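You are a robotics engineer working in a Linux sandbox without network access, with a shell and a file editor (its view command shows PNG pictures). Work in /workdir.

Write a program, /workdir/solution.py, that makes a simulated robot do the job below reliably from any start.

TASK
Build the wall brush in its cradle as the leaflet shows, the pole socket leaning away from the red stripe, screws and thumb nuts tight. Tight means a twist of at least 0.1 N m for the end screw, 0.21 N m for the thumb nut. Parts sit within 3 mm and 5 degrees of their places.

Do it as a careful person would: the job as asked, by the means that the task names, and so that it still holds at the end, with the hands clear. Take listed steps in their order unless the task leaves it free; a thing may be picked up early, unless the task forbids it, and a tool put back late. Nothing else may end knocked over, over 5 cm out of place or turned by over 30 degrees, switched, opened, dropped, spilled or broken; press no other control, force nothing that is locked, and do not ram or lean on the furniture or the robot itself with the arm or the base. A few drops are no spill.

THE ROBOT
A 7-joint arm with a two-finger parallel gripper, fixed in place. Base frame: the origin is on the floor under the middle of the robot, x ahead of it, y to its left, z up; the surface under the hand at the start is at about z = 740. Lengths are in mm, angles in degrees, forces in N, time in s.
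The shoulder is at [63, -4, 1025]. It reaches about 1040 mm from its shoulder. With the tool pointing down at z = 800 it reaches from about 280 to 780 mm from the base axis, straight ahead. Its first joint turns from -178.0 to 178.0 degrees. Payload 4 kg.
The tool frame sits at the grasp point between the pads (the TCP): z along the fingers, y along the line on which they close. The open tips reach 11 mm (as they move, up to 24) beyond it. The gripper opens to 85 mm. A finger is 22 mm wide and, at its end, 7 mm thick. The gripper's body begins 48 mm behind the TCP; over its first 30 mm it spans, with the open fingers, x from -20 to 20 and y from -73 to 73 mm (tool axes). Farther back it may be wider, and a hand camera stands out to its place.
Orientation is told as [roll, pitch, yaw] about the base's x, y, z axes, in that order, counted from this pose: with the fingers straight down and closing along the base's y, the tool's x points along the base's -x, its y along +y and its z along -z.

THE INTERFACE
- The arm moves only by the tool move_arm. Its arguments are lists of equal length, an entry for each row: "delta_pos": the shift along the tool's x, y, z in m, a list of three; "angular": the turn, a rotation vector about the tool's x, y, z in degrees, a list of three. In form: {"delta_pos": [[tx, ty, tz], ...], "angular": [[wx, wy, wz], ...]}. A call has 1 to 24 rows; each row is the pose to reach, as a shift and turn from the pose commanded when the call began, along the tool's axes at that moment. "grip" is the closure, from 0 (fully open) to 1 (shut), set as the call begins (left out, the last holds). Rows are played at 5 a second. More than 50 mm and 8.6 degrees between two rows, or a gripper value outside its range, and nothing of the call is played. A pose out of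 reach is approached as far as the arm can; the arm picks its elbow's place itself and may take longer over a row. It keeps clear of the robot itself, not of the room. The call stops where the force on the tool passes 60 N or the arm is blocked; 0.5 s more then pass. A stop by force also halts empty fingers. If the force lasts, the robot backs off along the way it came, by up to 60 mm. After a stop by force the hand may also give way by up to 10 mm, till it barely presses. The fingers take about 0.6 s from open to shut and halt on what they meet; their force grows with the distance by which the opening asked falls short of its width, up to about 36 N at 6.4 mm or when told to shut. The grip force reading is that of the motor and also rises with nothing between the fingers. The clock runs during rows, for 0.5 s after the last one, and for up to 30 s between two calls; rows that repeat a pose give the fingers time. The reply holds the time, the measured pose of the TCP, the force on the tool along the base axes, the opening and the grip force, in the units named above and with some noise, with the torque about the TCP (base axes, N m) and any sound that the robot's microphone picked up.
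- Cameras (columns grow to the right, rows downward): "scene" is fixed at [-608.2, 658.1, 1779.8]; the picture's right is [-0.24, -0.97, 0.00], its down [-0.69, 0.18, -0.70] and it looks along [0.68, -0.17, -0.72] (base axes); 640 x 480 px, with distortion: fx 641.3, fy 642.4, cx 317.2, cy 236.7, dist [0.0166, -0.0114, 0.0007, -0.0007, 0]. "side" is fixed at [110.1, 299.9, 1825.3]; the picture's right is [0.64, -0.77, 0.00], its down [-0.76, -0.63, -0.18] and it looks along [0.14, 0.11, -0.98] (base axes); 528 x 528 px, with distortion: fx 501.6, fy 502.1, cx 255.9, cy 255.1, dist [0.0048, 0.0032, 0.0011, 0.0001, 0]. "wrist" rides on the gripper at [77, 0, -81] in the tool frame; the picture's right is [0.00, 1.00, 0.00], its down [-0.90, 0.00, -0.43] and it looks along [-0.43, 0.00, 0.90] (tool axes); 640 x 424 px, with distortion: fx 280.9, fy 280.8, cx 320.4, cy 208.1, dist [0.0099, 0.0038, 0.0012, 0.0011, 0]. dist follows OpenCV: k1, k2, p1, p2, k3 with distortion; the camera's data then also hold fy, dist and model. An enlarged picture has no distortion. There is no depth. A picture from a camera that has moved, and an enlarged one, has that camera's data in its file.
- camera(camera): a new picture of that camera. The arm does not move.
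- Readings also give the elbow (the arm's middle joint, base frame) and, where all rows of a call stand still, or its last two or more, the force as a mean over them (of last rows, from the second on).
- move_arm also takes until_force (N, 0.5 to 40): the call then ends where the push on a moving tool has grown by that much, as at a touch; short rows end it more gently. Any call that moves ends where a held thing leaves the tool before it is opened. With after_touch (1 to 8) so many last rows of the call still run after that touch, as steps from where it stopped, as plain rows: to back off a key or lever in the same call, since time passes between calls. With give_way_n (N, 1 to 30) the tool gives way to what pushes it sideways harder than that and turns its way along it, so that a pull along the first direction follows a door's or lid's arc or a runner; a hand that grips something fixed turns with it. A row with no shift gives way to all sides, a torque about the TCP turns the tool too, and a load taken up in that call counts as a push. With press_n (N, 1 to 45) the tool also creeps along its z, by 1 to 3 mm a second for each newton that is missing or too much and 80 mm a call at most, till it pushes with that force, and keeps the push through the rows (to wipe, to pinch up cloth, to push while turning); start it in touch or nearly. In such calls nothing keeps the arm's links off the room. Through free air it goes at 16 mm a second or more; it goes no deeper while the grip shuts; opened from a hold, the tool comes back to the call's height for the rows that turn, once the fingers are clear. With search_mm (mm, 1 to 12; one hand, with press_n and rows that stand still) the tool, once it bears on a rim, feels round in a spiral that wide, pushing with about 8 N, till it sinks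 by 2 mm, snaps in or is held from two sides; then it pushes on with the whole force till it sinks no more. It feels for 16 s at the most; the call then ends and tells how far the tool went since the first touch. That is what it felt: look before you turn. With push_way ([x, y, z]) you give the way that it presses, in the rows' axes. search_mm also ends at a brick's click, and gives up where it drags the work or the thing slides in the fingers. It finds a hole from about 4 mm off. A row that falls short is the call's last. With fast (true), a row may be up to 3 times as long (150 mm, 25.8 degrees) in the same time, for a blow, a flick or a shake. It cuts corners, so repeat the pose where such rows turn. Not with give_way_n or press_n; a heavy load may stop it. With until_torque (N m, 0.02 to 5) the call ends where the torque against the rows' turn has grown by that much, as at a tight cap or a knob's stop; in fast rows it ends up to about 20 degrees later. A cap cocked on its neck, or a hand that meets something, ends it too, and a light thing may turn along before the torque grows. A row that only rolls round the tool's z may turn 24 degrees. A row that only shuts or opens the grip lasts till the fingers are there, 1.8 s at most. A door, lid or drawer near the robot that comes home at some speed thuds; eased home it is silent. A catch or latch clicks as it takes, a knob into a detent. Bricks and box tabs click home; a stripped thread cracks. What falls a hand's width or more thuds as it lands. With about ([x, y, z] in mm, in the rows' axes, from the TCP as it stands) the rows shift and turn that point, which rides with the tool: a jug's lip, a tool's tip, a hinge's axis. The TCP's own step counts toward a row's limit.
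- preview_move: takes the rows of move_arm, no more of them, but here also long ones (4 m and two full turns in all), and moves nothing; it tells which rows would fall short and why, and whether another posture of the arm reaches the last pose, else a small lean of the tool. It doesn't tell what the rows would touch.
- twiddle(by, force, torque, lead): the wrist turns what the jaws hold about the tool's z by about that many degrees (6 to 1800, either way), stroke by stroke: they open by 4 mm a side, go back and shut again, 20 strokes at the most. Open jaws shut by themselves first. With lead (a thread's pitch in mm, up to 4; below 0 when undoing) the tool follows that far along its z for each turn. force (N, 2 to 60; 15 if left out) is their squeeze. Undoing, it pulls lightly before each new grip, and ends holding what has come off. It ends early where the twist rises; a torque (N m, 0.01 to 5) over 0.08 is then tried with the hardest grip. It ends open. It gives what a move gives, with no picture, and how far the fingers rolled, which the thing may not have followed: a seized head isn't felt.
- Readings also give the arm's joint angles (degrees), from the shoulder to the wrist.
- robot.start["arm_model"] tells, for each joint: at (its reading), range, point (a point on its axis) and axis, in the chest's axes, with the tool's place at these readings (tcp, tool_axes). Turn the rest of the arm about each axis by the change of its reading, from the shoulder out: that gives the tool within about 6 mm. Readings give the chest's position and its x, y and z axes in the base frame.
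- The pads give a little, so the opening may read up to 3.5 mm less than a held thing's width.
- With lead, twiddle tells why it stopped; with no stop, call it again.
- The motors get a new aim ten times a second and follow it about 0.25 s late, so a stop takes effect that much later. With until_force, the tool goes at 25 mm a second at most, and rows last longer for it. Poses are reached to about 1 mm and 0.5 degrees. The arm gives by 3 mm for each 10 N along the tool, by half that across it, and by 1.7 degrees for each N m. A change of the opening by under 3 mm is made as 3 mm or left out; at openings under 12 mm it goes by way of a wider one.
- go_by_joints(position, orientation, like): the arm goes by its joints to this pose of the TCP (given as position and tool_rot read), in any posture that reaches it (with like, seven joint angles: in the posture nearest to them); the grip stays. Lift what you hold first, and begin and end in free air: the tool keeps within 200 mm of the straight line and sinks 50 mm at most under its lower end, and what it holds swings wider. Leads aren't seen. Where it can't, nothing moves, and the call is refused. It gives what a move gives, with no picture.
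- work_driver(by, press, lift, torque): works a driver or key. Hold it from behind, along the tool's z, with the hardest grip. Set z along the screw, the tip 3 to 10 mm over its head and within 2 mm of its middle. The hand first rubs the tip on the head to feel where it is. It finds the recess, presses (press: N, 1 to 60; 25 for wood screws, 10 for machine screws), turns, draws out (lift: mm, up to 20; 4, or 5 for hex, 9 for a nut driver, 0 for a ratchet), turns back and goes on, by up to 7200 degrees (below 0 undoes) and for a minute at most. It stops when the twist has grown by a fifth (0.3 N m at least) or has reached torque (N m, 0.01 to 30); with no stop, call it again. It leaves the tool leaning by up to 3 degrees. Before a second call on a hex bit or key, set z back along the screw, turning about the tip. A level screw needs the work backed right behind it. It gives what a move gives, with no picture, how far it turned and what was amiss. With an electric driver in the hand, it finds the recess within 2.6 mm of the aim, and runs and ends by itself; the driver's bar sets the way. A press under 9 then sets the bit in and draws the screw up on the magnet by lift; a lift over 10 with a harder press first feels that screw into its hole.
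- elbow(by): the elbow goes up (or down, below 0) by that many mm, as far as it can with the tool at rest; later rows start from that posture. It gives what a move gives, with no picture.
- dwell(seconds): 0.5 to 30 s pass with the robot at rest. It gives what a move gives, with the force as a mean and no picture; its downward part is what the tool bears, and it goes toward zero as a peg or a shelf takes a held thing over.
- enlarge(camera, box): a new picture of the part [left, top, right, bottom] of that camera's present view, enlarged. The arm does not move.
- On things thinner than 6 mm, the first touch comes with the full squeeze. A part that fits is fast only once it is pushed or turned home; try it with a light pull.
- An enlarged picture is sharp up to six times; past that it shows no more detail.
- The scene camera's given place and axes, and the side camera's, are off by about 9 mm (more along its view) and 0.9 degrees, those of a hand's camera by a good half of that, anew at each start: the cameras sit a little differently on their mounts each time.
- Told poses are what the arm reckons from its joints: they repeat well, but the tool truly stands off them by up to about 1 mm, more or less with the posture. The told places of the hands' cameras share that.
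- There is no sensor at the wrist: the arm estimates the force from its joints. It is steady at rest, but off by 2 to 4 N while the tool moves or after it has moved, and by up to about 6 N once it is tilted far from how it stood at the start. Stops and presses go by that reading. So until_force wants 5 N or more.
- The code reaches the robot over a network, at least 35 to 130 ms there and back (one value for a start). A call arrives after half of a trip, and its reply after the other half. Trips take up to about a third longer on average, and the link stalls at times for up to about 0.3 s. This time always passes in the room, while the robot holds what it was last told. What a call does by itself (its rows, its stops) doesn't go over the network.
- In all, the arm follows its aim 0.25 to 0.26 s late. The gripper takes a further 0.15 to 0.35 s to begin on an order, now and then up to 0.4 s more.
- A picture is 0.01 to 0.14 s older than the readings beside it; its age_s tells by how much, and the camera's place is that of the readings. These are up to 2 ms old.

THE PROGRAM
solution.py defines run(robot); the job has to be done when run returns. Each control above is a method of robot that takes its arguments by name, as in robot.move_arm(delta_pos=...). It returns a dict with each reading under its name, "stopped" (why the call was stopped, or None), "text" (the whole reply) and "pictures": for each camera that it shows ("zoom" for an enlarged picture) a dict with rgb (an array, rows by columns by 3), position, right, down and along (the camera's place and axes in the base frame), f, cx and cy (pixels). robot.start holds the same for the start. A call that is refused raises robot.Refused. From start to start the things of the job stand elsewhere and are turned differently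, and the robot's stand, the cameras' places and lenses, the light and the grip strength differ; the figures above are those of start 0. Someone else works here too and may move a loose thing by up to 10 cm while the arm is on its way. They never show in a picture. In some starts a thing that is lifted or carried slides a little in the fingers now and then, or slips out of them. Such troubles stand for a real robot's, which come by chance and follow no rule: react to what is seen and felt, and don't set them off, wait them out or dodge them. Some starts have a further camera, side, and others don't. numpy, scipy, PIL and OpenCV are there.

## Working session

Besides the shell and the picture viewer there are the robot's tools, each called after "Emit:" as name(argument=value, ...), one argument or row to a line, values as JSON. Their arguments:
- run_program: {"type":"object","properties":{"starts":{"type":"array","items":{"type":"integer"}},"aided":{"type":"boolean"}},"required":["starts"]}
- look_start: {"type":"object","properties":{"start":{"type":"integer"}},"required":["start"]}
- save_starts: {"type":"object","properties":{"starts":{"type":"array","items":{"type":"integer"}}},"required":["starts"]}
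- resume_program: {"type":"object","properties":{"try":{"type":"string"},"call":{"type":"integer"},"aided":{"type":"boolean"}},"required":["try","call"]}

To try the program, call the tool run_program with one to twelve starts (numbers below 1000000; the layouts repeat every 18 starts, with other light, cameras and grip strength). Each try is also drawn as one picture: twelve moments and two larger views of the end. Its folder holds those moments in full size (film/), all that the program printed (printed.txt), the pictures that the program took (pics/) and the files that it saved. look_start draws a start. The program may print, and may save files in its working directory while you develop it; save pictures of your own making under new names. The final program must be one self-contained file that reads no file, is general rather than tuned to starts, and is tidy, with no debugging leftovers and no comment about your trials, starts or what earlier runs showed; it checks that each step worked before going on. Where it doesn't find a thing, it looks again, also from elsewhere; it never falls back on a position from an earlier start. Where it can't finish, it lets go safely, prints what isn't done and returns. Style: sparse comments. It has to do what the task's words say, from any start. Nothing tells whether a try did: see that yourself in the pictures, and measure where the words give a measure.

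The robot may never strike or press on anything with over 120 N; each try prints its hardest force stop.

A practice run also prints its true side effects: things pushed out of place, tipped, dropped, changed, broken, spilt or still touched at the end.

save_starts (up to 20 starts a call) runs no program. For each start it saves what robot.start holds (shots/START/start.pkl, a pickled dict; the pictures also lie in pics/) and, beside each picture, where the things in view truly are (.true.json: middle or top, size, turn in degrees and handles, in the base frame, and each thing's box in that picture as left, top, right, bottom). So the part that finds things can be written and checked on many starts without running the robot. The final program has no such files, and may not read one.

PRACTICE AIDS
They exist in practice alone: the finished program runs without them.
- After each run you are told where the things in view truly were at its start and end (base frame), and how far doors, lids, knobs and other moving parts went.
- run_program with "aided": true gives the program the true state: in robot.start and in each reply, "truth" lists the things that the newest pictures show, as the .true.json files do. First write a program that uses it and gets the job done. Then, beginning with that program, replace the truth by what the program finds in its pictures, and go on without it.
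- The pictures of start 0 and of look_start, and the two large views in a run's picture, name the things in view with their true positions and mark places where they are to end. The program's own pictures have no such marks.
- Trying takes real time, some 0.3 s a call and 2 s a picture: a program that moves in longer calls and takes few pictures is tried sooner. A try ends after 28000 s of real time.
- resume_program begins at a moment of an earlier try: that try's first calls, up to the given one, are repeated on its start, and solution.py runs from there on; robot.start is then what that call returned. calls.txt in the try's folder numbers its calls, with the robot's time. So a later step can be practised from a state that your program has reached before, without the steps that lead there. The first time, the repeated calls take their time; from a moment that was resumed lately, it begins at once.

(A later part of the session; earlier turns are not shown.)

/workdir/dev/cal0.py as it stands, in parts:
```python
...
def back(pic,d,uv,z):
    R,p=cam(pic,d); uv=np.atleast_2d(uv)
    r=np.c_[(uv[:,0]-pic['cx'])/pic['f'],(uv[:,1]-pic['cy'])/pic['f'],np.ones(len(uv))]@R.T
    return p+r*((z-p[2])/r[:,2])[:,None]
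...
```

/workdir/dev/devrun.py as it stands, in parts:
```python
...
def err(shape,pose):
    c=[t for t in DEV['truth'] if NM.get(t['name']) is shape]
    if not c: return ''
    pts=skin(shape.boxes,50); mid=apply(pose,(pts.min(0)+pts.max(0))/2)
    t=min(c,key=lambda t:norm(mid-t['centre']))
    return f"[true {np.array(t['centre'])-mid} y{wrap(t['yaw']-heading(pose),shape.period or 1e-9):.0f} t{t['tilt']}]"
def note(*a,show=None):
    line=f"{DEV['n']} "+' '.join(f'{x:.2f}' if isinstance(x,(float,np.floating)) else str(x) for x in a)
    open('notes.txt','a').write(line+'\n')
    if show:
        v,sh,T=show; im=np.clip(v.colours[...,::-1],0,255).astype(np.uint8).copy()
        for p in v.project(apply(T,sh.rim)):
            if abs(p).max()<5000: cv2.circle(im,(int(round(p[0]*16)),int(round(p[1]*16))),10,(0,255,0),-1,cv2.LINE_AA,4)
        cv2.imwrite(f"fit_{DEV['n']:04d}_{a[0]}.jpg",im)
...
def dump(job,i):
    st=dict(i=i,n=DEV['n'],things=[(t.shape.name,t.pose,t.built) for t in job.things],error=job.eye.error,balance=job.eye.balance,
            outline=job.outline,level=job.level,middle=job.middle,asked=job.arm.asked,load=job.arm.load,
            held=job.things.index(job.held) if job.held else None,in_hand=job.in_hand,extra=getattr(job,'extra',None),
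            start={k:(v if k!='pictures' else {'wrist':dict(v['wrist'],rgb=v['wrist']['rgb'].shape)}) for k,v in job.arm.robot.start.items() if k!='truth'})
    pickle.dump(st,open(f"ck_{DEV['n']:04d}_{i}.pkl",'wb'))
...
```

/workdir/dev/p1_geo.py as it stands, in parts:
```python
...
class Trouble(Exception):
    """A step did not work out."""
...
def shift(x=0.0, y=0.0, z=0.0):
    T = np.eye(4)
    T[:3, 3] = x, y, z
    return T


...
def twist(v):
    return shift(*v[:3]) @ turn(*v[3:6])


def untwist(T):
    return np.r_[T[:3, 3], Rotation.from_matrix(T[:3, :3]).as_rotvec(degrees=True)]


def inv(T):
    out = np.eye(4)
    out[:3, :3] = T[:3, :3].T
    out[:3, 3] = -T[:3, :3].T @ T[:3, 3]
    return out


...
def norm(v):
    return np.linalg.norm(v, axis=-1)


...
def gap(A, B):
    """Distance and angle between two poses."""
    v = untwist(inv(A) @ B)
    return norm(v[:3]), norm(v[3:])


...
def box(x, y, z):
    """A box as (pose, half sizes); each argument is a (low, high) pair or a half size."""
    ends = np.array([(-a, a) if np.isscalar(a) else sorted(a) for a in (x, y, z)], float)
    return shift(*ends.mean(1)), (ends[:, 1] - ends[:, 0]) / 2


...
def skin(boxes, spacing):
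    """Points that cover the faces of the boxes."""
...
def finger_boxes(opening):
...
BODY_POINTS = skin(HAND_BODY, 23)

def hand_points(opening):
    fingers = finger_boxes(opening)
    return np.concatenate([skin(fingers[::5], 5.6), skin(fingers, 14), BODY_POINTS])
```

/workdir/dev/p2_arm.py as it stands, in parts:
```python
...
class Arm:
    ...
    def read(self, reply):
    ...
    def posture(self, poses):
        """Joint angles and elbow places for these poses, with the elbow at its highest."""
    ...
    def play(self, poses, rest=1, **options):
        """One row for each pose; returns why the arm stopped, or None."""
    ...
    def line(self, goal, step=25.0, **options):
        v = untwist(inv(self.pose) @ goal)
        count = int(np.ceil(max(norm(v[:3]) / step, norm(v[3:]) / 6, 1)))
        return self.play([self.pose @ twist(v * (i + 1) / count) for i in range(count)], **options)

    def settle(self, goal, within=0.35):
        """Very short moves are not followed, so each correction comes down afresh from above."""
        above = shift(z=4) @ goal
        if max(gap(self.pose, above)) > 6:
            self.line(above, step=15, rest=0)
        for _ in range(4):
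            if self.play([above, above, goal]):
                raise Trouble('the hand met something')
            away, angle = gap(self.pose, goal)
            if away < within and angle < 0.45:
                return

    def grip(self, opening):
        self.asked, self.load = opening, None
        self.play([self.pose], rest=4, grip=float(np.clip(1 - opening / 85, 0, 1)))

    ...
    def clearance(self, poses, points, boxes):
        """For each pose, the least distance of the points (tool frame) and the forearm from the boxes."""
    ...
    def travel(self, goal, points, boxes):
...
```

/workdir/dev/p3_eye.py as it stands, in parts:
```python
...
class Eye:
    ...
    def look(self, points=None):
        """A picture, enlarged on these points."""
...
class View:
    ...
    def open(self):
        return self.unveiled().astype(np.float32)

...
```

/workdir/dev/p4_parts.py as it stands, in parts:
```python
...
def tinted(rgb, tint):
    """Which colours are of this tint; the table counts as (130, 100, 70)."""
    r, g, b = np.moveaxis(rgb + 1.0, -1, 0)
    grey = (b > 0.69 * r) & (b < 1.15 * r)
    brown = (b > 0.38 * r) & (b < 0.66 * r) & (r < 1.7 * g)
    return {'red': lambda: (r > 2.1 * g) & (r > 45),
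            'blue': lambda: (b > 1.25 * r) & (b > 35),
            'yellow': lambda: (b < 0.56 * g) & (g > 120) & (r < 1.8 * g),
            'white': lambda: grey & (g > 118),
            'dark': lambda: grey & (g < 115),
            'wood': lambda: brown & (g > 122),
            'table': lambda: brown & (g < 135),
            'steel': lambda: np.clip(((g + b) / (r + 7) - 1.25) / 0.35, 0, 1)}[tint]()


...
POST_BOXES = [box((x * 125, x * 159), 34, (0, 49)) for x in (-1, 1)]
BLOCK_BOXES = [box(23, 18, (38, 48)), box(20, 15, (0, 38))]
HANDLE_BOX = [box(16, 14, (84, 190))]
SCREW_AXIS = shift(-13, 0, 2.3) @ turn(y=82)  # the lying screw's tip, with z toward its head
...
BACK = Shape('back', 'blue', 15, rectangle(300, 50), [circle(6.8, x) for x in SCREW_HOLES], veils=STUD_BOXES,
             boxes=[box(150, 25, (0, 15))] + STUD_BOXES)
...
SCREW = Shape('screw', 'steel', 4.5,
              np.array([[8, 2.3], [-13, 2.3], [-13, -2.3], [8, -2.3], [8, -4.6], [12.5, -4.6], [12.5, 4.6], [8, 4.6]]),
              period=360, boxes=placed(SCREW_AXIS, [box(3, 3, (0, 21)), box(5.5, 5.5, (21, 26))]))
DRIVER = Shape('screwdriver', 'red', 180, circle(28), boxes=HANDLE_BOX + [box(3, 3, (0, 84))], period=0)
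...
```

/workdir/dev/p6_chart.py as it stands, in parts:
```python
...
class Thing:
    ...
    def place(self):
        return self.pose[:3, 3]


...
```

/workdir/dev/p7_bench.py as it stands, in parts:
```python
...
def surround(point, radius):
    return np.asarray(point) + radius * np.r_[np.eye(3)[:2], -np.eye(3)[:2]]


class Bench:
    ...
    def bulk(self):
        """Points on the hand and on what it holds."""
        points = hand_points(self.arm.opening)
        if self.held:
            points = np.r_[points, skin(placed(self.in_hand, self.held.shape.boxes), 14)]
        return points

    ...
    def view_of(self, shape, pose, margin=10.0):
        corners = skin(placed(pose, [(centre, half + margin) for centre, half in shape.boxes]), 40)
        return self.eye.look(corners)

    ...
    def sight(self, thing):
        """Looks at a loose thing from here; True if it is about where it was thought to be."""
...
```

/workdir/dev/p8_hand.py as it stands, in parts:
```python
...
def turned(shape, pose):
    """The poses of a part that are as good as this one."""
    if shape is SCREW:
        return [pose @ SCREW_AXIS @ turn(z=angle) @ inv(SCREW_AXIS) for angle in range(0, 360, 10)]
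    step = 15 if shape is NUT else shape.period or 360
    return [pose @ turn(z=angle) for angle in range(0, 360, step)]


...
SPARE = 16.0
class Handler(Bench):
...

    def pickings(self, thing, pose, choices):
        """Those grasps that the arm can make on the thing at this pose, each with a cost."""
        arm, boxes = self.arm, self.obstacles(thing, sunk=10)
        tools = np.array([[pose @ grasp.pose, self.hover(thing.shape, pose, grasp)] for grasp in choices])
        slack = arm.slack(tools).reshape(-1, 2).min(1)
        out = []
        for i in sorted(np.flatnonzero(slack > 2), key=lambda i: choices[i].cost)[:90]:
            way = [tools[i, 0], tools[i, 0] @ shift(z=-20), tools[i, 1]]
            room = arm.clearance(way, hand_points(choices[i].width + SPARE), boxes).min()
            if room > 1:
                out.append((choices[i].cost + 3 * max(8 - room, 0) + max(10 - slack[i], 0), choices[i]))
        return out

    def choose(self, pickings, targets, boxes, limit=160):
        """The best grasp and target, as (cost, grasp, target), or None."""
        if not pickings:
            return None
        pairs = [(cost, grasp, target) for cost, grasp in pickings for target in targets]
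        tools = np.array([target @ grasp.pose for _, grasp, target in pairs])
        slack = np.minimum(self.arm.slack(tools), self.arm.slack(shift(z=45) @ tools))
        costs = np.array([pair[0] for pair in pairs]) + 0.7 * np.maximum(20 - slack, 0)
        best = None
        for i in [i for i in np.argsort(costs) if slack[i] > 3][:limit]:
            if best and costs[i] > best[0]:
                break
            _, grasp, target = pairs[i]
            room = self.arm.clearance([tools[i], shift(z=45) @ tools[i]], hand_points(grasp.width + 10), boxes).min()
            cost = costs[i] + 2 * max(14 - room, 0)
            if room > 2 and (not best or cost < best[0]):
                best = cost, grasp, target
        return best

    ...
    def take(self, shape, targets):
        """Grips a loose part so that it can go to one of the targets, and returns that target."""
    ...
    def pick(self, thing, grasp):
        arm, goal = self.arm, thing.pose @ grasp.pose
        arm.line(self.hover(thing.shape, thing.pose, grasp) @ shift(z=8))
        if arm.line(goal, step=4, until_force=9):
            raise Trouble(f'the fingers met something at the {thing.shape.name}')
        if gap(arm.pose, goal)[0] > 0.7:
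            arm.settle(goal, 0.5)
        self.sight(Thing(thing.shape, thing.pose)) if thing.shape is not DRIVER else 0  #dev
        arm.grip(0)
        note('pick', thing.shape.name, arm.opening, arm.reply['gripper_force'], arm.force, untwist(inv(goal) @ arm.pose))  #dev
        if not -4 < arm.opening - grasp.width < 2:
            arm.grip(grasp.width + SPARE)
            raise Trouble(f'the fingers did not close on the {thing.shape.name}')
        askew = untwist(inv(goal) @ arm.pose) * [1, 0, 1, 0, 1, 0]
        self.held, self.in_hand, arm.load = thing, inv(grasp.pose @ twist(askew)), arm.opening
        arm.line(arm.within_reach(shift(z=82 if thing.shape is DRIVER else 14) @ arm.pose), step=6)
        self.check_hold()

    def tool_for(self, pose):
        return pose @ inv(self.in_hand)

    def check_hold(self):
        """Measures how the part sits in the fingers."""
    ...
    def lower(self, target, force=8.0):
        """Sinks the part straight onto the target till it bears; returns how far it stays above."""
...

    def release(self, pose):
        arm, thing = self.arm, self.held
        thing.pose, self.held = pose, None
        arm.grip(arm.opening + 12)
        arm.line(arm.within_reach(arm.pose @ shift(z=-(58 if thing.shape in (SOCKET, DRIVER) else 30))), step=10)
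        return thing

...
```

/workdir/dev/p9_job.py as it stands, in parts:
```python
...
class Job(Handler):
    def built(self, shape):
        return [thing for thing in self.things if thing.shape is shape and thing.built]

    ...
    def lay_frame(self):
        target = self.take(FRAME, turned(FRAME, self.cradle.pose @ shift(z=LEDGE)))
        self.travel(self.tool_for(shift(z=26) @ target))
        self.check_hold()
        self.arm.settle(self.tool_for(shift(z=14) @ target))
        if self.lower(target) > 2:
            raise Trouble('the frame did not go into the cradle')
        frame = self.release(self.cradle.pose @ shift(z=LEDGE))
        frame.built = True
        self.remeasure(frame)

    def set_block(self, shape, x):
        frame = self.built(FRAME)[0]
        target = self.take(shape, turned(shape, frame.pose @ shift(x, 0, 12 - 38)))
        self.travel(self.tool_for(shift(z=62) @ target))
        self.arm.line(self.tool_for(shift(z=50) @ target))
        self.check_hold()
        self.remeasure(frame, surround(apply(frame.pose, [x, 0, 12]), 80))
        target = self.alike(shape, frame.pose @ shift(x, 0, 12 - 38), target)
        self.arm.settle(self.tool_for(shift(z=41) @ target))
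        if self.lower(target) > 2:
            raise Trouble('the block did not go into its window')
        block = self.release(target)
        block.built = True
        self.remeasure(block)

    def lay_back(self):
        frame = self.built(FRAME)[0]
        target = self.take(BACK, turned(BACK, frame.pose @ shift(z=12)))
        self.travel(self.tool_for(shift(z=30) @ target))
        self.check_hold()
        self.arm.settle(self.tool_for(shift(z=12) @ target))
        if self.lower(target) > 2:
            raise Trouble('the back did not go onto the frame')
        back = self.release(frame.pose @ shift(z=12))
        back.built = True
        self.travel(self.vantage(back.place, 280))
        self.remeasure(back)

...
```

View /workdir/pics/a.png

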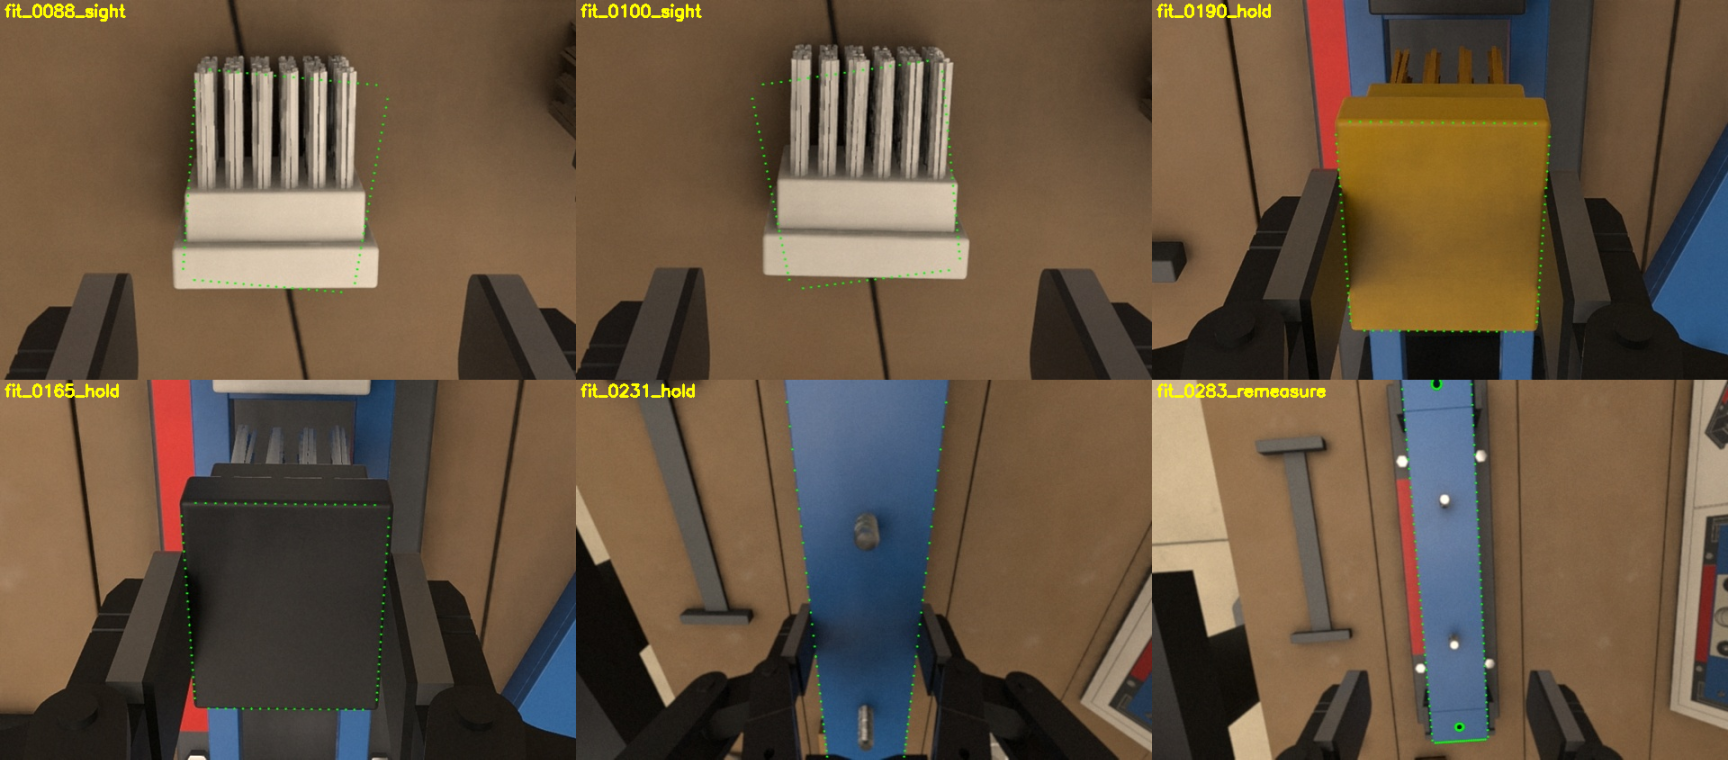

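```bash
cd /workdir
python3 - <<'E'
s=open('dev/p4_parts.py').read()
s=s.replace("(b < 0.56 * g) & (g > 120) & (r < 1.8 * g)","(b < 0.53 * g) & (g > 55) & (r < 1.8 * g)")
s=s.replace("[box(23, 18, (38, 48)), box(20, 15, (0, 38))]","[box(23, 18, (38, 48)), box(20, 15, (26, 38)), box(18, 13, (0, 26))]")
open('dev/p4_parts.py','w').write(s)
s=open('dev/p1_geo.py').read()
s=s.replace('''def hand_points(opening):
    fingers = finger_boxes(opening)
    return np.concatenate([skin(fingers[::5], 5.6), skin(fingers, 14), BODY_POINTS])
''','''@functools.lru_cache(None)
def finger_points(opening):
    fingers = finger_boxes(opening)
    return np.r_[skin(fingers[::5], 5.6), skin(fingers, 14)]
''')
open('dev/p1_geo.py','w').write(s)
s=open('dev/p2_arm.py').read()
a=s.index("    def settle"); b=s.index("    def grip")
s=s[:a]+'''    def settle(self, goal, within=0.5):
        """Very short moves are not followed, so each correction comes down afresh from above."""
        if max(gap(self.pose, goal)) > 7:
            self.line(shift(z=4) @ goal, step=15)
        aim = goal
        for _ in range(4):
            if self.play([shift(z=4) @ aim, aim]):
                raise Trouble('the hand met something')
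            off = untwist(inv(self.pose) @ goal)
            if norm((goal - self.pose)[:2, 3]) < within and norm(off[3:]) < 0.6:
                return
            aim = self.pose @ twist(0.6 * off)

'''+s[b:]
open('dev/p2_arm.py','w').write(s)
s=open('dev/p7_bench.py').read()
s=s.replace("points = hand_points(self.arm.opening)","points = np.r_[finger_points(round(self.arm.opening)), BODY_POINTS]")
open('dev/p7_bench.py','w').write(s)
s=open('dev/p8_hand.py').read()
s=s.replace('''    def pickings(self''','''    def room(self, poses, opening, boxes):
        """The fingers' clearance, less what the body of the hand lacks to a safe 12 mm."""
        return min(self.arm.clearance(poses, finger_points(opening), boxes).min(),
                   self.arm.clearance(poses, BODY_POINTS, boxes).min() - 5)

    def pickings(self''')
s=s.replace("less what the body of the hand lacks to a safe 12 mm","or that of the body of the hand less a margin")
s=s.replace("arm.clearance(way, hand_points(choices[i].width + SPARE), boxes).min()","self.room(way, choices[i].width + SPARE, boxes)")
s=s.replace("self.arm.clearance([tools[i], shift(z=45) @ tools[i]], hand_points(grasp.width + 10), boxes).min()","self.room([tools[i], shift(z=45) @ tools[i]], grasp.width + 12, boxes)")
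s=s.replace("        self.sight(Thing(thing.shape, thing.pose)) if thing.shape is not DRIVER else 0  #dev\n","")
s=s.replace('''    def release(self''','''    def feel_in(self, target, reach, press=10.0):
        """Feels round for the opening with the part bearing on its rim; returns how far it stays above."""
        arm = self.arm
        arm.play([arm.pose], rest=1, press_n=press, search_mm=reach, push_way=(-arm.pose[2, :3]).tolist())
        note('feel', arm.reply['text'].replace('\\n', ' | ')[:60], arm.reply['stopped'], arm.reply['text'][-300:].replace('\\n', ' | '), arm.force, untwist(inv(target) @ arm.pose @ self.in_hand))  #dev
        return arm.pose[2, 3] - self.tool_for(target)[2, 3]

    def seat(self, target, height):
        """Brings the part home from this height above its place."""
        for reach in (3, 5):
            self.arm.settle(self.tool_for(shift(z=height) @ target))
            if self.lower(target) < 1.8 or self.feel_in(target, reach) < 1.8:
                return
            self.arm.line(self.tool_for(shift(z=height + 6) @ target), step=8)
            self.check_hold()
        raise Trouble(f'the {self.held.shape.name} did not go home')

    def release(self''')
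open('dev/p8_hand.py','w').write(s)
s=open('dev/p9_job.py').read()
s=s.replace('''        self.arm.settle(self.tool_for(shift(z=14) @ target))
        if self.lower(target) > 2:
            raise Trouble('the frame did not go into the cradle')
''','''        self.seat(target, 12)
''').replace('''        self.arm.settle(self.tool_for(shift(z=41) @ target))
        if self.lower(target) > 2:
            raise Trouble('the block did not go into its window')
''','''        self.arm.settle(self.tool_for(shift(z=42) @ target), 0.9)
        if self.arm.line(self.tool_for(shift(z=19) @ target), step=3, until_force=8):
            raise Trouble('the bristles missed the window')
        self.seat(target, 15)
''').replace('''        self.arm.settle(self.tool_for(shift(z=12) @ target))
        if self.lower(target) > 2:
            raise Trouble('the back did not go onto the frame')
''','''        self.seat(target, 13)
''')
open('dev/p9_job.py','w').write(s)
E
cat > dev/e2.py <<'E'

def experiment(job):
    arm=job.arm; eye=job.eye; back=job.built(BACK)[0]
    job.check_hold=lambda: job.view_of(SCREW,arm.pose@job.in_hand,6)
    hole=back.pose@shift(136,0,15)
    target=job.take(SCREW,turned(SCREW,hole@shift(z=-9)@inv(SCREW_AXIS)))
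    note('target',untwist(inv(back.pose)@job.tool_for(target)),arm.posture(job.tool_for(target))[0])
    job.travel(job.tool_for(shift(z=35)@target))
    log=[]
    for h in (35,20,12):
        arm.settle(job.tool_for(shift(z=h)@target))
        for pts in (surround(hole[:3,3],45),np.r_[surround(hole[:3,3],8),surround((arm.pose@job.in_hand)[:3,3],16)]):
            v=eye.look(pts); log.append((arm.reply['pictures']['zoom'],arm.opening,arm.reply.get('truth')))
        note('h',h,err(SCREW,arm.pose@job.in_hand),untwist(inv(hole)@arm.pose@job.in_hand@SCREW_AXIS))
    pickle.dump(log,open('log.pkl','wb')); job.extra=(target,hole); dump(job,99)
E
ls runs/010_start17/ck*; python3 dev/build.py dev runs/010_start17/ck_0283_8.pkl dev/e2.py
```

```text
runs/010_start17/ck_0033_1.pkl
runs/010_start17/ck_0060_2.pkl
runs/010_start17/ck_0082_3.pkl
runs/010_start17/ck_0109_4.pkl
runs/010_start17/ck_0137_5.pkl
runs/010_start17/ck_0163_6.pkl
runs/010_start17/ck_0189_7.pkl
runs/010_start17/ck_0283_8.pkl
```

Emit:
resume_program(
  try="010_start17",
  call=283,
  aided=true,
)

```text
start 17: the program crashed; ended at 467 s after 0 calls; force stops 0; side effects: none; picture: runs/011_start17/film.png
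truly, at the start (base frame, mm): brush frame middle [319.0, 313.0, 758.0], turned 83.0 degrees; vinyl bristle block middle [389.0, 504.0, 764.0], turned 14.0 degrees; concrete bristle block middle [292.0, 554.0, 764.0], turned 68.0 degrees; grout bristle block middle [585.0, 607.0, 764.0], turned -78.0 degrees; concrete bristle block middle [463.0, 668.0, 764.0], turned -104.0 degrees; vinyl bristle block middle [500.0, 481.0, 764.0], turned -46.0 degrees; brush back middle [590.0, 382.0, 758.0], turned -95.0 degrees; pole socket middle [594.0, -43.0, 788.0], turned 123.0 degrees; end screw middle [299.0, -82.0, 744.0], turned 160.0 degrees; thumb nut middle [606.0, -177.0, 749.0], turned 130.0 degrees; end screw middle [378.0, -237.0, 744.0], turned -130.0 degrees; thumb nut middle [339.0, 16.0, 749.0], turned -8.0 degrees; frame rest middle [330.0, 231.0, 746.0], turned -90.0 degrees
truly, at the end (base frame, mm): brush frame middle [464.0, 199.0, 786.0], turned -90.0 degrees; vinyl bristle block middle [464.0, 103.0, 778.0], turned -90.0 degrees; concrete bristle block middle [464.0, 248.0, 778.0], turned -90.0 degrees; grout bristle block middle [464.0, 199.0, 778.0], turned 91.0 degrees; concrete bristle block middle [464.0, 151.0, 778.0], turned 90.0 degrees; vinyl bristle block middle [464.0, 295.0, 778.0], turned -90.0 degrees; brush back middle [464.0, 199.0, 810.0], turned 90.0 degrees; pole socket middle [594.0, -43.0, 788.0], turned 123.0 degrees; end screw middle [299.0, -82.0, 744.0], turned 160.0 degrees; thumb nut middle [606.0, -177.0, 749.0], turned 130.0 degrees; end screw middle [378.0, -237.0, 744.0], turned -130.0 degrees; thumb nut middle [339.0, 16.0, 749.0], turned -8.0 degrees; frame rest middle [330.0, 231.0, 746.0], turned -90.0 degrees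; screw block middle [430.0, -50.0, 749.0], turned -90.0 degrees; cross screwdriver middle [427.0, -151.0, 841.0], turned 3.0 degrees; leaflet middle [792.0, 242.0, 873.0], turned -90.0 degrees
Traceback (most recent call last):
  File "solution.py", line 1412, in run
    if 'experiment' in globals(): return experiment(job)
                                         ~~~~~~~~~~^^^^^
  File "solution.py", line 1428, in experiment
    target=job.take(SCREW,turned(SCREW,hole@shift(z=-9)@inv(SCREW_AXIS)))
  File "solution.py", line 1177, in take
    grasp, target, direct = self.plan(thing, targets)
                            ~~~~~~~~~^^^^^^^^^^^^^^^^
  File "solution.py", line 1166, in plan
    raise Trouble(f'the {thing.shape.name} cannot be reached')
<run_path>.Trouble: the screw cannot be reached
```

```bash
cd /workdir && ls dev runs && wc -l dev/*.py
```

```text
dev:
base0.py
build.py
cal0.py
cal1.npy
devrun.py
e1.py
e2.py
ev1.py
ev2.py
ex1.py
ex2.py
ex3.py
ex4.py
load.py
mont.py
p1_geo.py
p2_arm.py
p3_eye.py
p4_parts.py
p5_fit.py
p6_chart.py
p7_bench.py
p8_hand.py
p9_job.py
tr.py
tri.py

runs:
002_start0
003_start1
004_start1
005_start22
005_start30
006_start36
006_start4
006_start43
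006_start53
007_start0
008_start0
008_start17
008_start4
009_start0
009_start17
009_start4
010_start0
010_start17
010_start4
010_start8
011_start17
   38 dev/base0.py
   10 dev/build.py
   59 dev/cal0.py
   63 dev/devrun.py
   19 dev/e1.py
   15 dev/e2.py
   30 dev/ev1.py
   24 dev/ev2.py
   18 dev/ex1.py
   43 dev/ex2.py
   21 dev/ex3.py
   71 dev/ex4.py
   20 dev/load.py
   14 dev/mont.py
  182 dev/p1_geo.py
  211 dev/p2_arm.py
  104 dev/p3_eye.py
   81 dev/p4_parts.py
  170 dev/p5_fit.py
  106 dev/p6_chart.py
  170 dev/p7_bench.py
  257 dev/p8_hand.py
   75 dev/p9_job.py
    7 dev/tr.py
   14 dev/tri.py
 1822 total
```

```bash
cd /workdir && cat dev/p1_geo.py dev/p2_arm.py
```

```text
"""Builds the wall brush in its cradle, guided by the wrist camera. Lengths in mm, angles in degrees."""
import collections
import functools
import itertools

import cv2
import numpy as np
from scipy import ndimage
from scipy.spatial.transform import Rotation

UP = np.array([0.0, 0.0, 1.0])
TOOL_DOWN = np.diag([-1.0, 1.0, -1.0, 1.0])


class Trouble(Exception):
    """A step did not work out."""


# ---------------------------------------------------------------- geometry

def shift(x=0.0, y=0.0, z=0.0):
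    T = np.eye(4)
    T[:3, 3] = x, y, z
    return T


def turn(x=0.0, y=0.0, z=0.0):
    """The turn given by a rotation vector."""
    T = np.eye(4)
    T[:3, :3] = cv2.Rodrigues(np.radians(np.array([x, y, z], float)))[0]
    return T


def twist(v):
    return shift(*v[:3]) @ turn(*v[3:6])


def untwist(T):
    return np.r_[T[:3, 3], Rotation.from_matrix(T[:3, :3]).as_rotvec(degrees=True)]


def inv(T):
    out = np.eye(4)
    out[:3, :3] = T[:3, :3].T
    out[:3, 3] = -T[:3, :3].T @ T[:3, 3]
    return out


def apply(T, points):
    return np.asarray(points, float) @ T[:3, :3].T + T[:3, 3]


def norm(v):
    return np.linalg.norm(v, axis=-1)


def unit(v):
    v = np.asarray(v, float)
    return v / np.maximum(norm(v), 1e-9)[..., None]


def wrap(angle, period=360.0):
    return (angle + period / 2) % period - period / 2


def bearing(v):
    return np.degrees(np.arctan2(v[..., 1], v[..., 0]))


def heading(T):
    return float(bearing(T[:3, 0]))


def slope(T):
    return float(np.degrees(np.arccos(np.clip(T[2, 2], -1, 1))))


def gap(A, B):
    """Distance and angle between two poses."""
    v = untwist(inv(A) @ B)
    return norm(v[:3]), norm(v[3:])


def tool_pose(position, yaw, lean=(0.0, 0.0)):
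    """Fingers down at this yaw, then swung so that they point along the level vector lean by its length."""
    return shift(*position) @ turn(lean[1], -lean[0], 0) @ turn(z=yaw) @ TOOL_DOWN


def yaw_and_lean(T):
    z = T[:3, 2]
    lean = unit(z[:2]) * np.degrees(np.arccos(np.clip(-z[2], -1, 1)))
    return heading(turn(-lean[1], lean[0], 0) @ T @ TOOL_DOWN), lean


def polar(radius, angle):
    return radius * np.array([np.cos(np.radians(angle)), np.sin(np.radians(angle))])


def box(x, y, z):
    """A box as (pose, half sizes); each argument is a (low, high) pair or a half size."""
    ends = np.array([(-a, a) if np.isscalar(a) else sorted(a) for a in (x, y, z)], float)
    return shift(*ends.mean(1)), (ends[:, 1] - ends[:, 0]) / 2


def bar(a, b, half_x, half_y):
    """A box from a to b, both given as (y, z)."""
    (y, z), (dy, dz) = np.add(a, b) / 2, np.subtract(b, a)
    return (shift(0, y, z) @ turn(x=-np.degrees(np.arctan2(dy, dz))),
            np.array([half_x, half_y, np.hypot(dy, dz) / 2]))


def placed(T, boxes):
    return [(T @ pose, half) for pose, half in boxes]


def skin(boxes, spacing):
    """Points that cover the faces of the boxes."""
    out = []
    for pose, half in boxes:
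        axes = [np.linspace(-h, h, int(np.ceil(2 * h / spacing)) + 1) for h in half]
        grid = np.stack(np.meshgrid(*axes), -1).reshape(-1, 3)
        out.append(apply(pose, grid[(np.abs(grid) >= half - 1e-6).any(1)]))
    return np.concatenate(out)


def distance(points, boxes):
    """Signed distance from each point to the nearest box."""
    best = np.full(points.shape[:-1], 1e3, np.float32)
    points = points.astype(np.float32)
    for pose, half in boxes:
        back = inv(pose).astype(np.float32)
        d = np.abs(points @ back[:3, :3].T + back[:3, 3]) - half.astype(np.float32)
        outside = np.maximum(d, 0)
        deepest = np.maximum(np.maximum(d[..., 0], d[..., 1]), d[..., 2])
        best = np.minimum(best, np.sqrt(np.einsum('...i,...i', outside, outside)) + np.minimum(deepest, 0))
    return best


def hidden(eye, points, boxes, margin=0.0):
    """Which points lie behind a box as seen from the eye."""
    out = np.zeros(len(points), bool)
    for pose, half in boxes:
        back = inv(pose)
        start = apply(back, eye)
        ray = apply(back, points) - start
        ray[np.abs(ray) < 1e-9] = 1e-9
        a, b = (-half - margin - start) / ray, (half + margin - start) / ray
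        enter, leave = np.minimum(a, b).max(1), np.maximum(a, b).min(1)
        out |= (enter < leave) & (enter > 0) & (enter < 1)
    return out


# ---------------------------------------------------------------- the hand

def fingertip(opening):
    """How far the tips reach beyond the TCP."""
    return float(np.sqrt(57.5 ** 2 - (opening / 2 - 5.7) ** 2) - 33.3)


def finger_boxes(opening):
    tip, out = fingertip(opening), []
    knuckle = np.array([62, -63 - 24 * opening / 85])
    for side in (1, -1):
        y, mirror = side * opening / 2, np.array([side, 1])
        out += [box(11, (y, y + side * 7.5), (tip - 16, tip)),
                box(11, (y, y + side * 13), (tip - 38, tip - 16)),
                box(14, (y, y + side * 27), (tip - 56, tip - 38)),
                bar((y + side * 24, tip - 46), knuckle * mirror, 14, 9),
                bar((y + side * 8, tip - 44), (side * 13, -77), 20, 7)]
    return out


PALM = [box(20, 45, (-100, -52)), box(36, 40, (-142, -72))]
HAND_BODY = PALM + [box(44, 44, (-355, -142)), box((35, 90), 48, (-172, -132)), box((-60, -35), 24, (-150, -95)),
                    box((62, 108), 17, (-116, -72)), box((35, 75), 10, (-135, -95))]
BODY_POINTS = skin(HAND_BODY, 23)


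@functools.lru_cache(None)
def finger_points(opening):
    fingers = finger_boxes(opening)
    return np.r_[skin(fingers[::5], 5.6), skin(fingers, 14)]


# ---------------------------------------------------------------- the arm

class Arm:
    """Reads the robot, tells what it can reach and plays paths."""

    def __init__(self, robot):
        self.robot = robot
        self.read(robot.start)
        model = robot.start['arm_model']
        points = np.array(model['point']) + robot.start['chest position']
        self.shoulder = np.r_[points[0, :2], points[1, 2]]
        self.upper, self.fore = norm(points[3] - points[1]), norm(points[5] - points[3])
        self.hand = norm(np.array(model['tcp']) - model['point'][5])
        self.asked, self.load = self.opening, None

    def read(self, reply):
        self.reply = reply
        if reply.get('position') is not None:
            self.pose = shift(*reply['position'])
            self.pose[:3, :3] = Rotation.from_euler('xyz', reply['tool_rot'], degrees=True).as_matrix()
            self.pose = self.pose @ TOOL_DOWN
            self.opening = reply['gripper_width']
            self.force = np.array(reply['contact_force'])
            self.joints = np.array(reply['joint angles'])
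            self.elbow = np.array(reply['elbow'])
        return reply

    def call(self, control, **arguments):
        try:
            reply = self.read(getattr(self.robot, control)(**arguments))
        except self.robot.Refused as refusal:
            raise Trouble(f'{control} was refused: {refusal}')
        if self.load is not None and self.opening < self.load - 3.5:
            self.load = None
            raise Trouble('it slipped from the fingers')
        return reply

    def posture(self, poses):
        """Joint angles and elbow places for these poses, with the elbow at its highest."""
        poses = np.asarray(poses).reshape(-1, 4, 4)
        z, y = poses[:, :3, 2], poses[:, :3, 1]
        d = poses[:, :3, 3] - self.hand * z - self.shoulder
        a, b, length = self.upper, self.fore, norm(d)
        bend = np.arccos(np.clip((length ** 2 - a * a - b * b) / (2 * a * b), -1, 1))
        pitch = np.arccos(d[:, 2] / length) - np.arctan2(b * np.sin(bend), a + b * np.cos(bend))
        out = unit(d * [1, 1, 0])
        across = np.cross(UP, out)
        elbow = self.shoulder + a * (out * np.sin(pitch)[:, None] + UP * np.cos(pitch)[:, None])
        fore = out * np.sin(pitch + bend)[:, None] + UP * np.cos(pitch + bend)[:, None]
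        hinge = unit(np.cross(fore, z))

        def between(u, v, axis):
            return np.arctan2((np.cross(u, v) * axis).sum(1), (u * v).sum(1))

        angles = [np.radians(bearing(d)), pitch, 0 * pitch, bend, between(across, hinge, -fore),
                  between(fore, z, hinge), between(hinge, -y, -z)]
        return np.degrees(np.stack(angles, 1)), elbow

    def slack(self, poses):
        """Degrees that each pose leaves to the nearest joint limit or singularity."""
        q = self.posture(poses)[0]
        return np.min([q[:, 3] - 12, 141 - q[:, 3], 160 - np.abs(q[:, 4]), q[:, 5] - 16, 113 - q[:, 5],
                       166 - np.abs(q[:, 6])], 0)

    def within_reach(self, pose):
        """The pose, drawn in or pushed out as far as the arm's length asks."""
        d = pose[:3, 3] - self.hand * pose[:3, 2] - self.shoulder
        spans = [self.upper ** 2 + self.fore ** 2 + 2 * self.upper * self.fore * np.cos(np.radians(bend))
                 for bend in (140, 12.5)]
        near, far = np.sqrt(np.maximum(np.array(spans) - d[2] ** 2, 1))
        radius = norm(d[:2])
        return shift(*(unit(d[:2]) * (np.clip(radius, near, far) - radius))) @ pose

    def raise_elbow(self):
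        drop = self.posture(self.pose)[1][0, 2] - self.elbow[2]
        if drop > 6:
            self.call('elbow', by=float(drop + 5))

    def play(self, poses, rest=1, **options):
        """One row for each pose; returns why the arm stopped, or None."""
        poses = list(poses) + [poses[-1]] * rest
        while poses:
            count = min(len(poses), 24)
            rows = np.array([untwist(inv(self.pose) @ pose) for pose in poses[:count]])
            far = np.flatnonzero(norm(rows[:, 3:]) > 100)
            count = far[0] if len(far) else count
            reply = self.call('move_arm', delta_pos=(rows[:count, :3] / 1000).tolist(),
                              angular=rows[:count, 3:].tolist(), **options)
            if reply['stopped']:
                return reply['stopped']
            poses = poses[count:]
        return None

    def line(self, goal, step=25.0, **options):
        v = untwist(inv(self.pose) @ goal)
        count = int(np.ceil(max(norm(v[:3]) / step, norm(v[3:]) / 6, 1)))
        return self.play([self.pose @ twist(v * (i + 1) / count) for i in range(count)], **options)

    def settle(self, goal, within=0.5):
        """Very short moves are not followed, so each correction comes down afresh from above."""
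        if max(gap(self.pose, goal)) > 7:
            self.line(shift(z=4) @ goal, step=15)
        aim = goal
        for _ in range(4):
            if self.play([shift(z=4) @ aim, aim]):
                raise Trouble('the hand met something')
            off = untwist(inv(self.pose) @ goal)
            if norm((goal - self.pose)[:2, 3]) < within and norm(off[3:]) < 0.6:
                return
            aim = self.pose @ twist(0.6 * off)

    def grip(self, opening):
        self.asked, self.load = opening, None
        self.play([self.pose], rest=4, grip=float(np.clip(1 - opening / 85, 0, 1)))

    def sweep(self, start, goal, laps=0):
        """Poses from start to goal, a row apart, turning the long way round if laps is not 0."""
        (yaw0, lean0), (yaw1, lean1) = yaw_and_lean(start), yaw_and_lean(goal)
        spin, way = wrap(yaw1 - yaw0) + 360 * laps, goal[:3, 3] - start[:3, 3]
        count = int(np.ceil(max(norm(way) / 28, np.hypot(spin, norm(lean1 - lean0)) / 6, 1)))
        return [self.within_reach(tool_pose(start[:3, 3] + t * way, yaw0 + t * spin, lean0 + t * (lean1 - lean0)))
                for t in np.arange(1, count) / count] + [goal]

    def link(self, start, goal):
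        """A sweep that the joints can follow, or None."""
        for laps in (0, 1, -1):
            path = self.sweep(start, goal, laps)
            q = self.posture([start] + path)[0]
            if self.slack(path).min() > min(-1, self.slack(start)[0] - 1) and np.abs(np.diff(q, axis=0)).max() < 40:
                return path
        return None

    def clearance(self, poses, points, boxes):
        """For each pose, the least distance of the points (tool frame) and the forearm from the boxes."""
        poses = np.asarray(poses).reshape(-1, 4, 4)
        wrist, elbow = poses[:, :3, 3] - self.hand * poses[:, :3, 2], self.posture(poses)[1]
        forearm = wrist[:, None] + np.linspace(0, 1, 7)[:, None] * (elbow - wrist)[:, None]
        cloud = points @ poses[:, :3, :3].transpose(0, 2, 1) + poses[:, None, :3, 3]
        low, high = cloud.min((0, 1)), cloud.max((0, 1))
        near = [(pose, half) for pose, half in boxes
                if (np.abs(pose[:3, 3] - (low + high) / 2) - np.abs(pose[:3, :3]) @ half < (high - low) / 2 + 45).all()]
        return np.minimum(np.minimum(distance(cloud, near).min(1), distance(forearm, boxes).min(1) - 55), 45)

    def route(self, goal, points, boxes, margin=22.0):
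        """A free path to the goal: up, over and down, as low as it can be."""
        start = self.pose
        ends = self.clearance([start, goal], points, boxes)

        def free(path):
            steps = np.array([start] + path)
            run = np.cumsum(norm(np.diff(steps[:, :3, 3], axis=0))
                            + 100 * norm(np.diff(steps[:, :3, :2], axis=0).reshape(-1, 6)))
            need = np.minimum(np.minimum(ends[0] - 2 + 0.2 * run, ends[1] - 2 + 0.2 * (run[-1] - run)), margin)
            return (self.clearance(path, points, boxes) >= need).all()

        def raised(pose, height):
            return self.within_reach(shift(z=max(height - pose[2, 3], 0)) @ pose)

        def candidates():
            yield [goal]
            base = max(start[2, 3], goal[2, 3])
            for extra in (0, 30, 60, 100, 150, 210, 280):
                yield [raised(start, base + extra), raised(goal, base + extra), goal]
            random = np.random.default_rng(0)
            for _ in range(250):
                height = base + random.uniform(0, 280)
                middle = (start[:3, 3] + goal[:3, 3]) / 2 + random.normal(0, 110, 3)
                via = tool_pose([*middle[:2], height], random.uniform(0, 360), random.normal(0, 14, 2))
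                yield [raised(start, start[2, 3] + random.uniform(0, 1) * (height - start[2, 3])),
                       self.within_reach(via),
                       raised(goal, goal[2, 3] + random.uniform(0, 1) * (height - goal[2, 3])), goal]

        for stops in candidates():
            path = []
            for stop in stops:
                last = path[-1] if path else start
                leg = [] if path and max(gap(last, stop)) < 0.01 else self.link(last, stop)
                if leg is None:
                    break
                path += leg
            else:
                if free(path):
                    return path
        raise Trouble('no free way was found')

    def travel(self, goal, points, boxes):
        for _ in range(4):
            path = self.route(goal, points, boxes)
            while path:
                stopped = self.play(path[:14], rest=0 if path[14:] else 1)
                if stopped and 'force' in stopped:
                    raise Trouble('the hand met something on its way')
                self.raise_elbow()
                if stopped or gap(self.pose, path[:14][-1])[0] > 12:
                    break
                path = path[14:]
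            if max(gap(self.pose, goal)) < 3:
                return
            self.mend_posture()
        raise Trouble('the arm did not get to its goal')

    def mend_posture(self):
        """Brings the joints back to the elbow-up posture that all plans assume."""
        wanted = self.posture(self.pose)[0][0]
        wanted[6] = np.clip(wanted[6], -172, 172)
        if np.abs(wanted - self.joints).max() > 45:
            angles = Rotation.from_matrix((self.pose @ TOOL_DOWN)[:3, :3]).as_euler('xyz', degrees=True)
            self.call('go_by_joints', position=self.pose[:3, 3].tolist(), orientation=angles.tolist(),
                      like=wanted.tolist())
```

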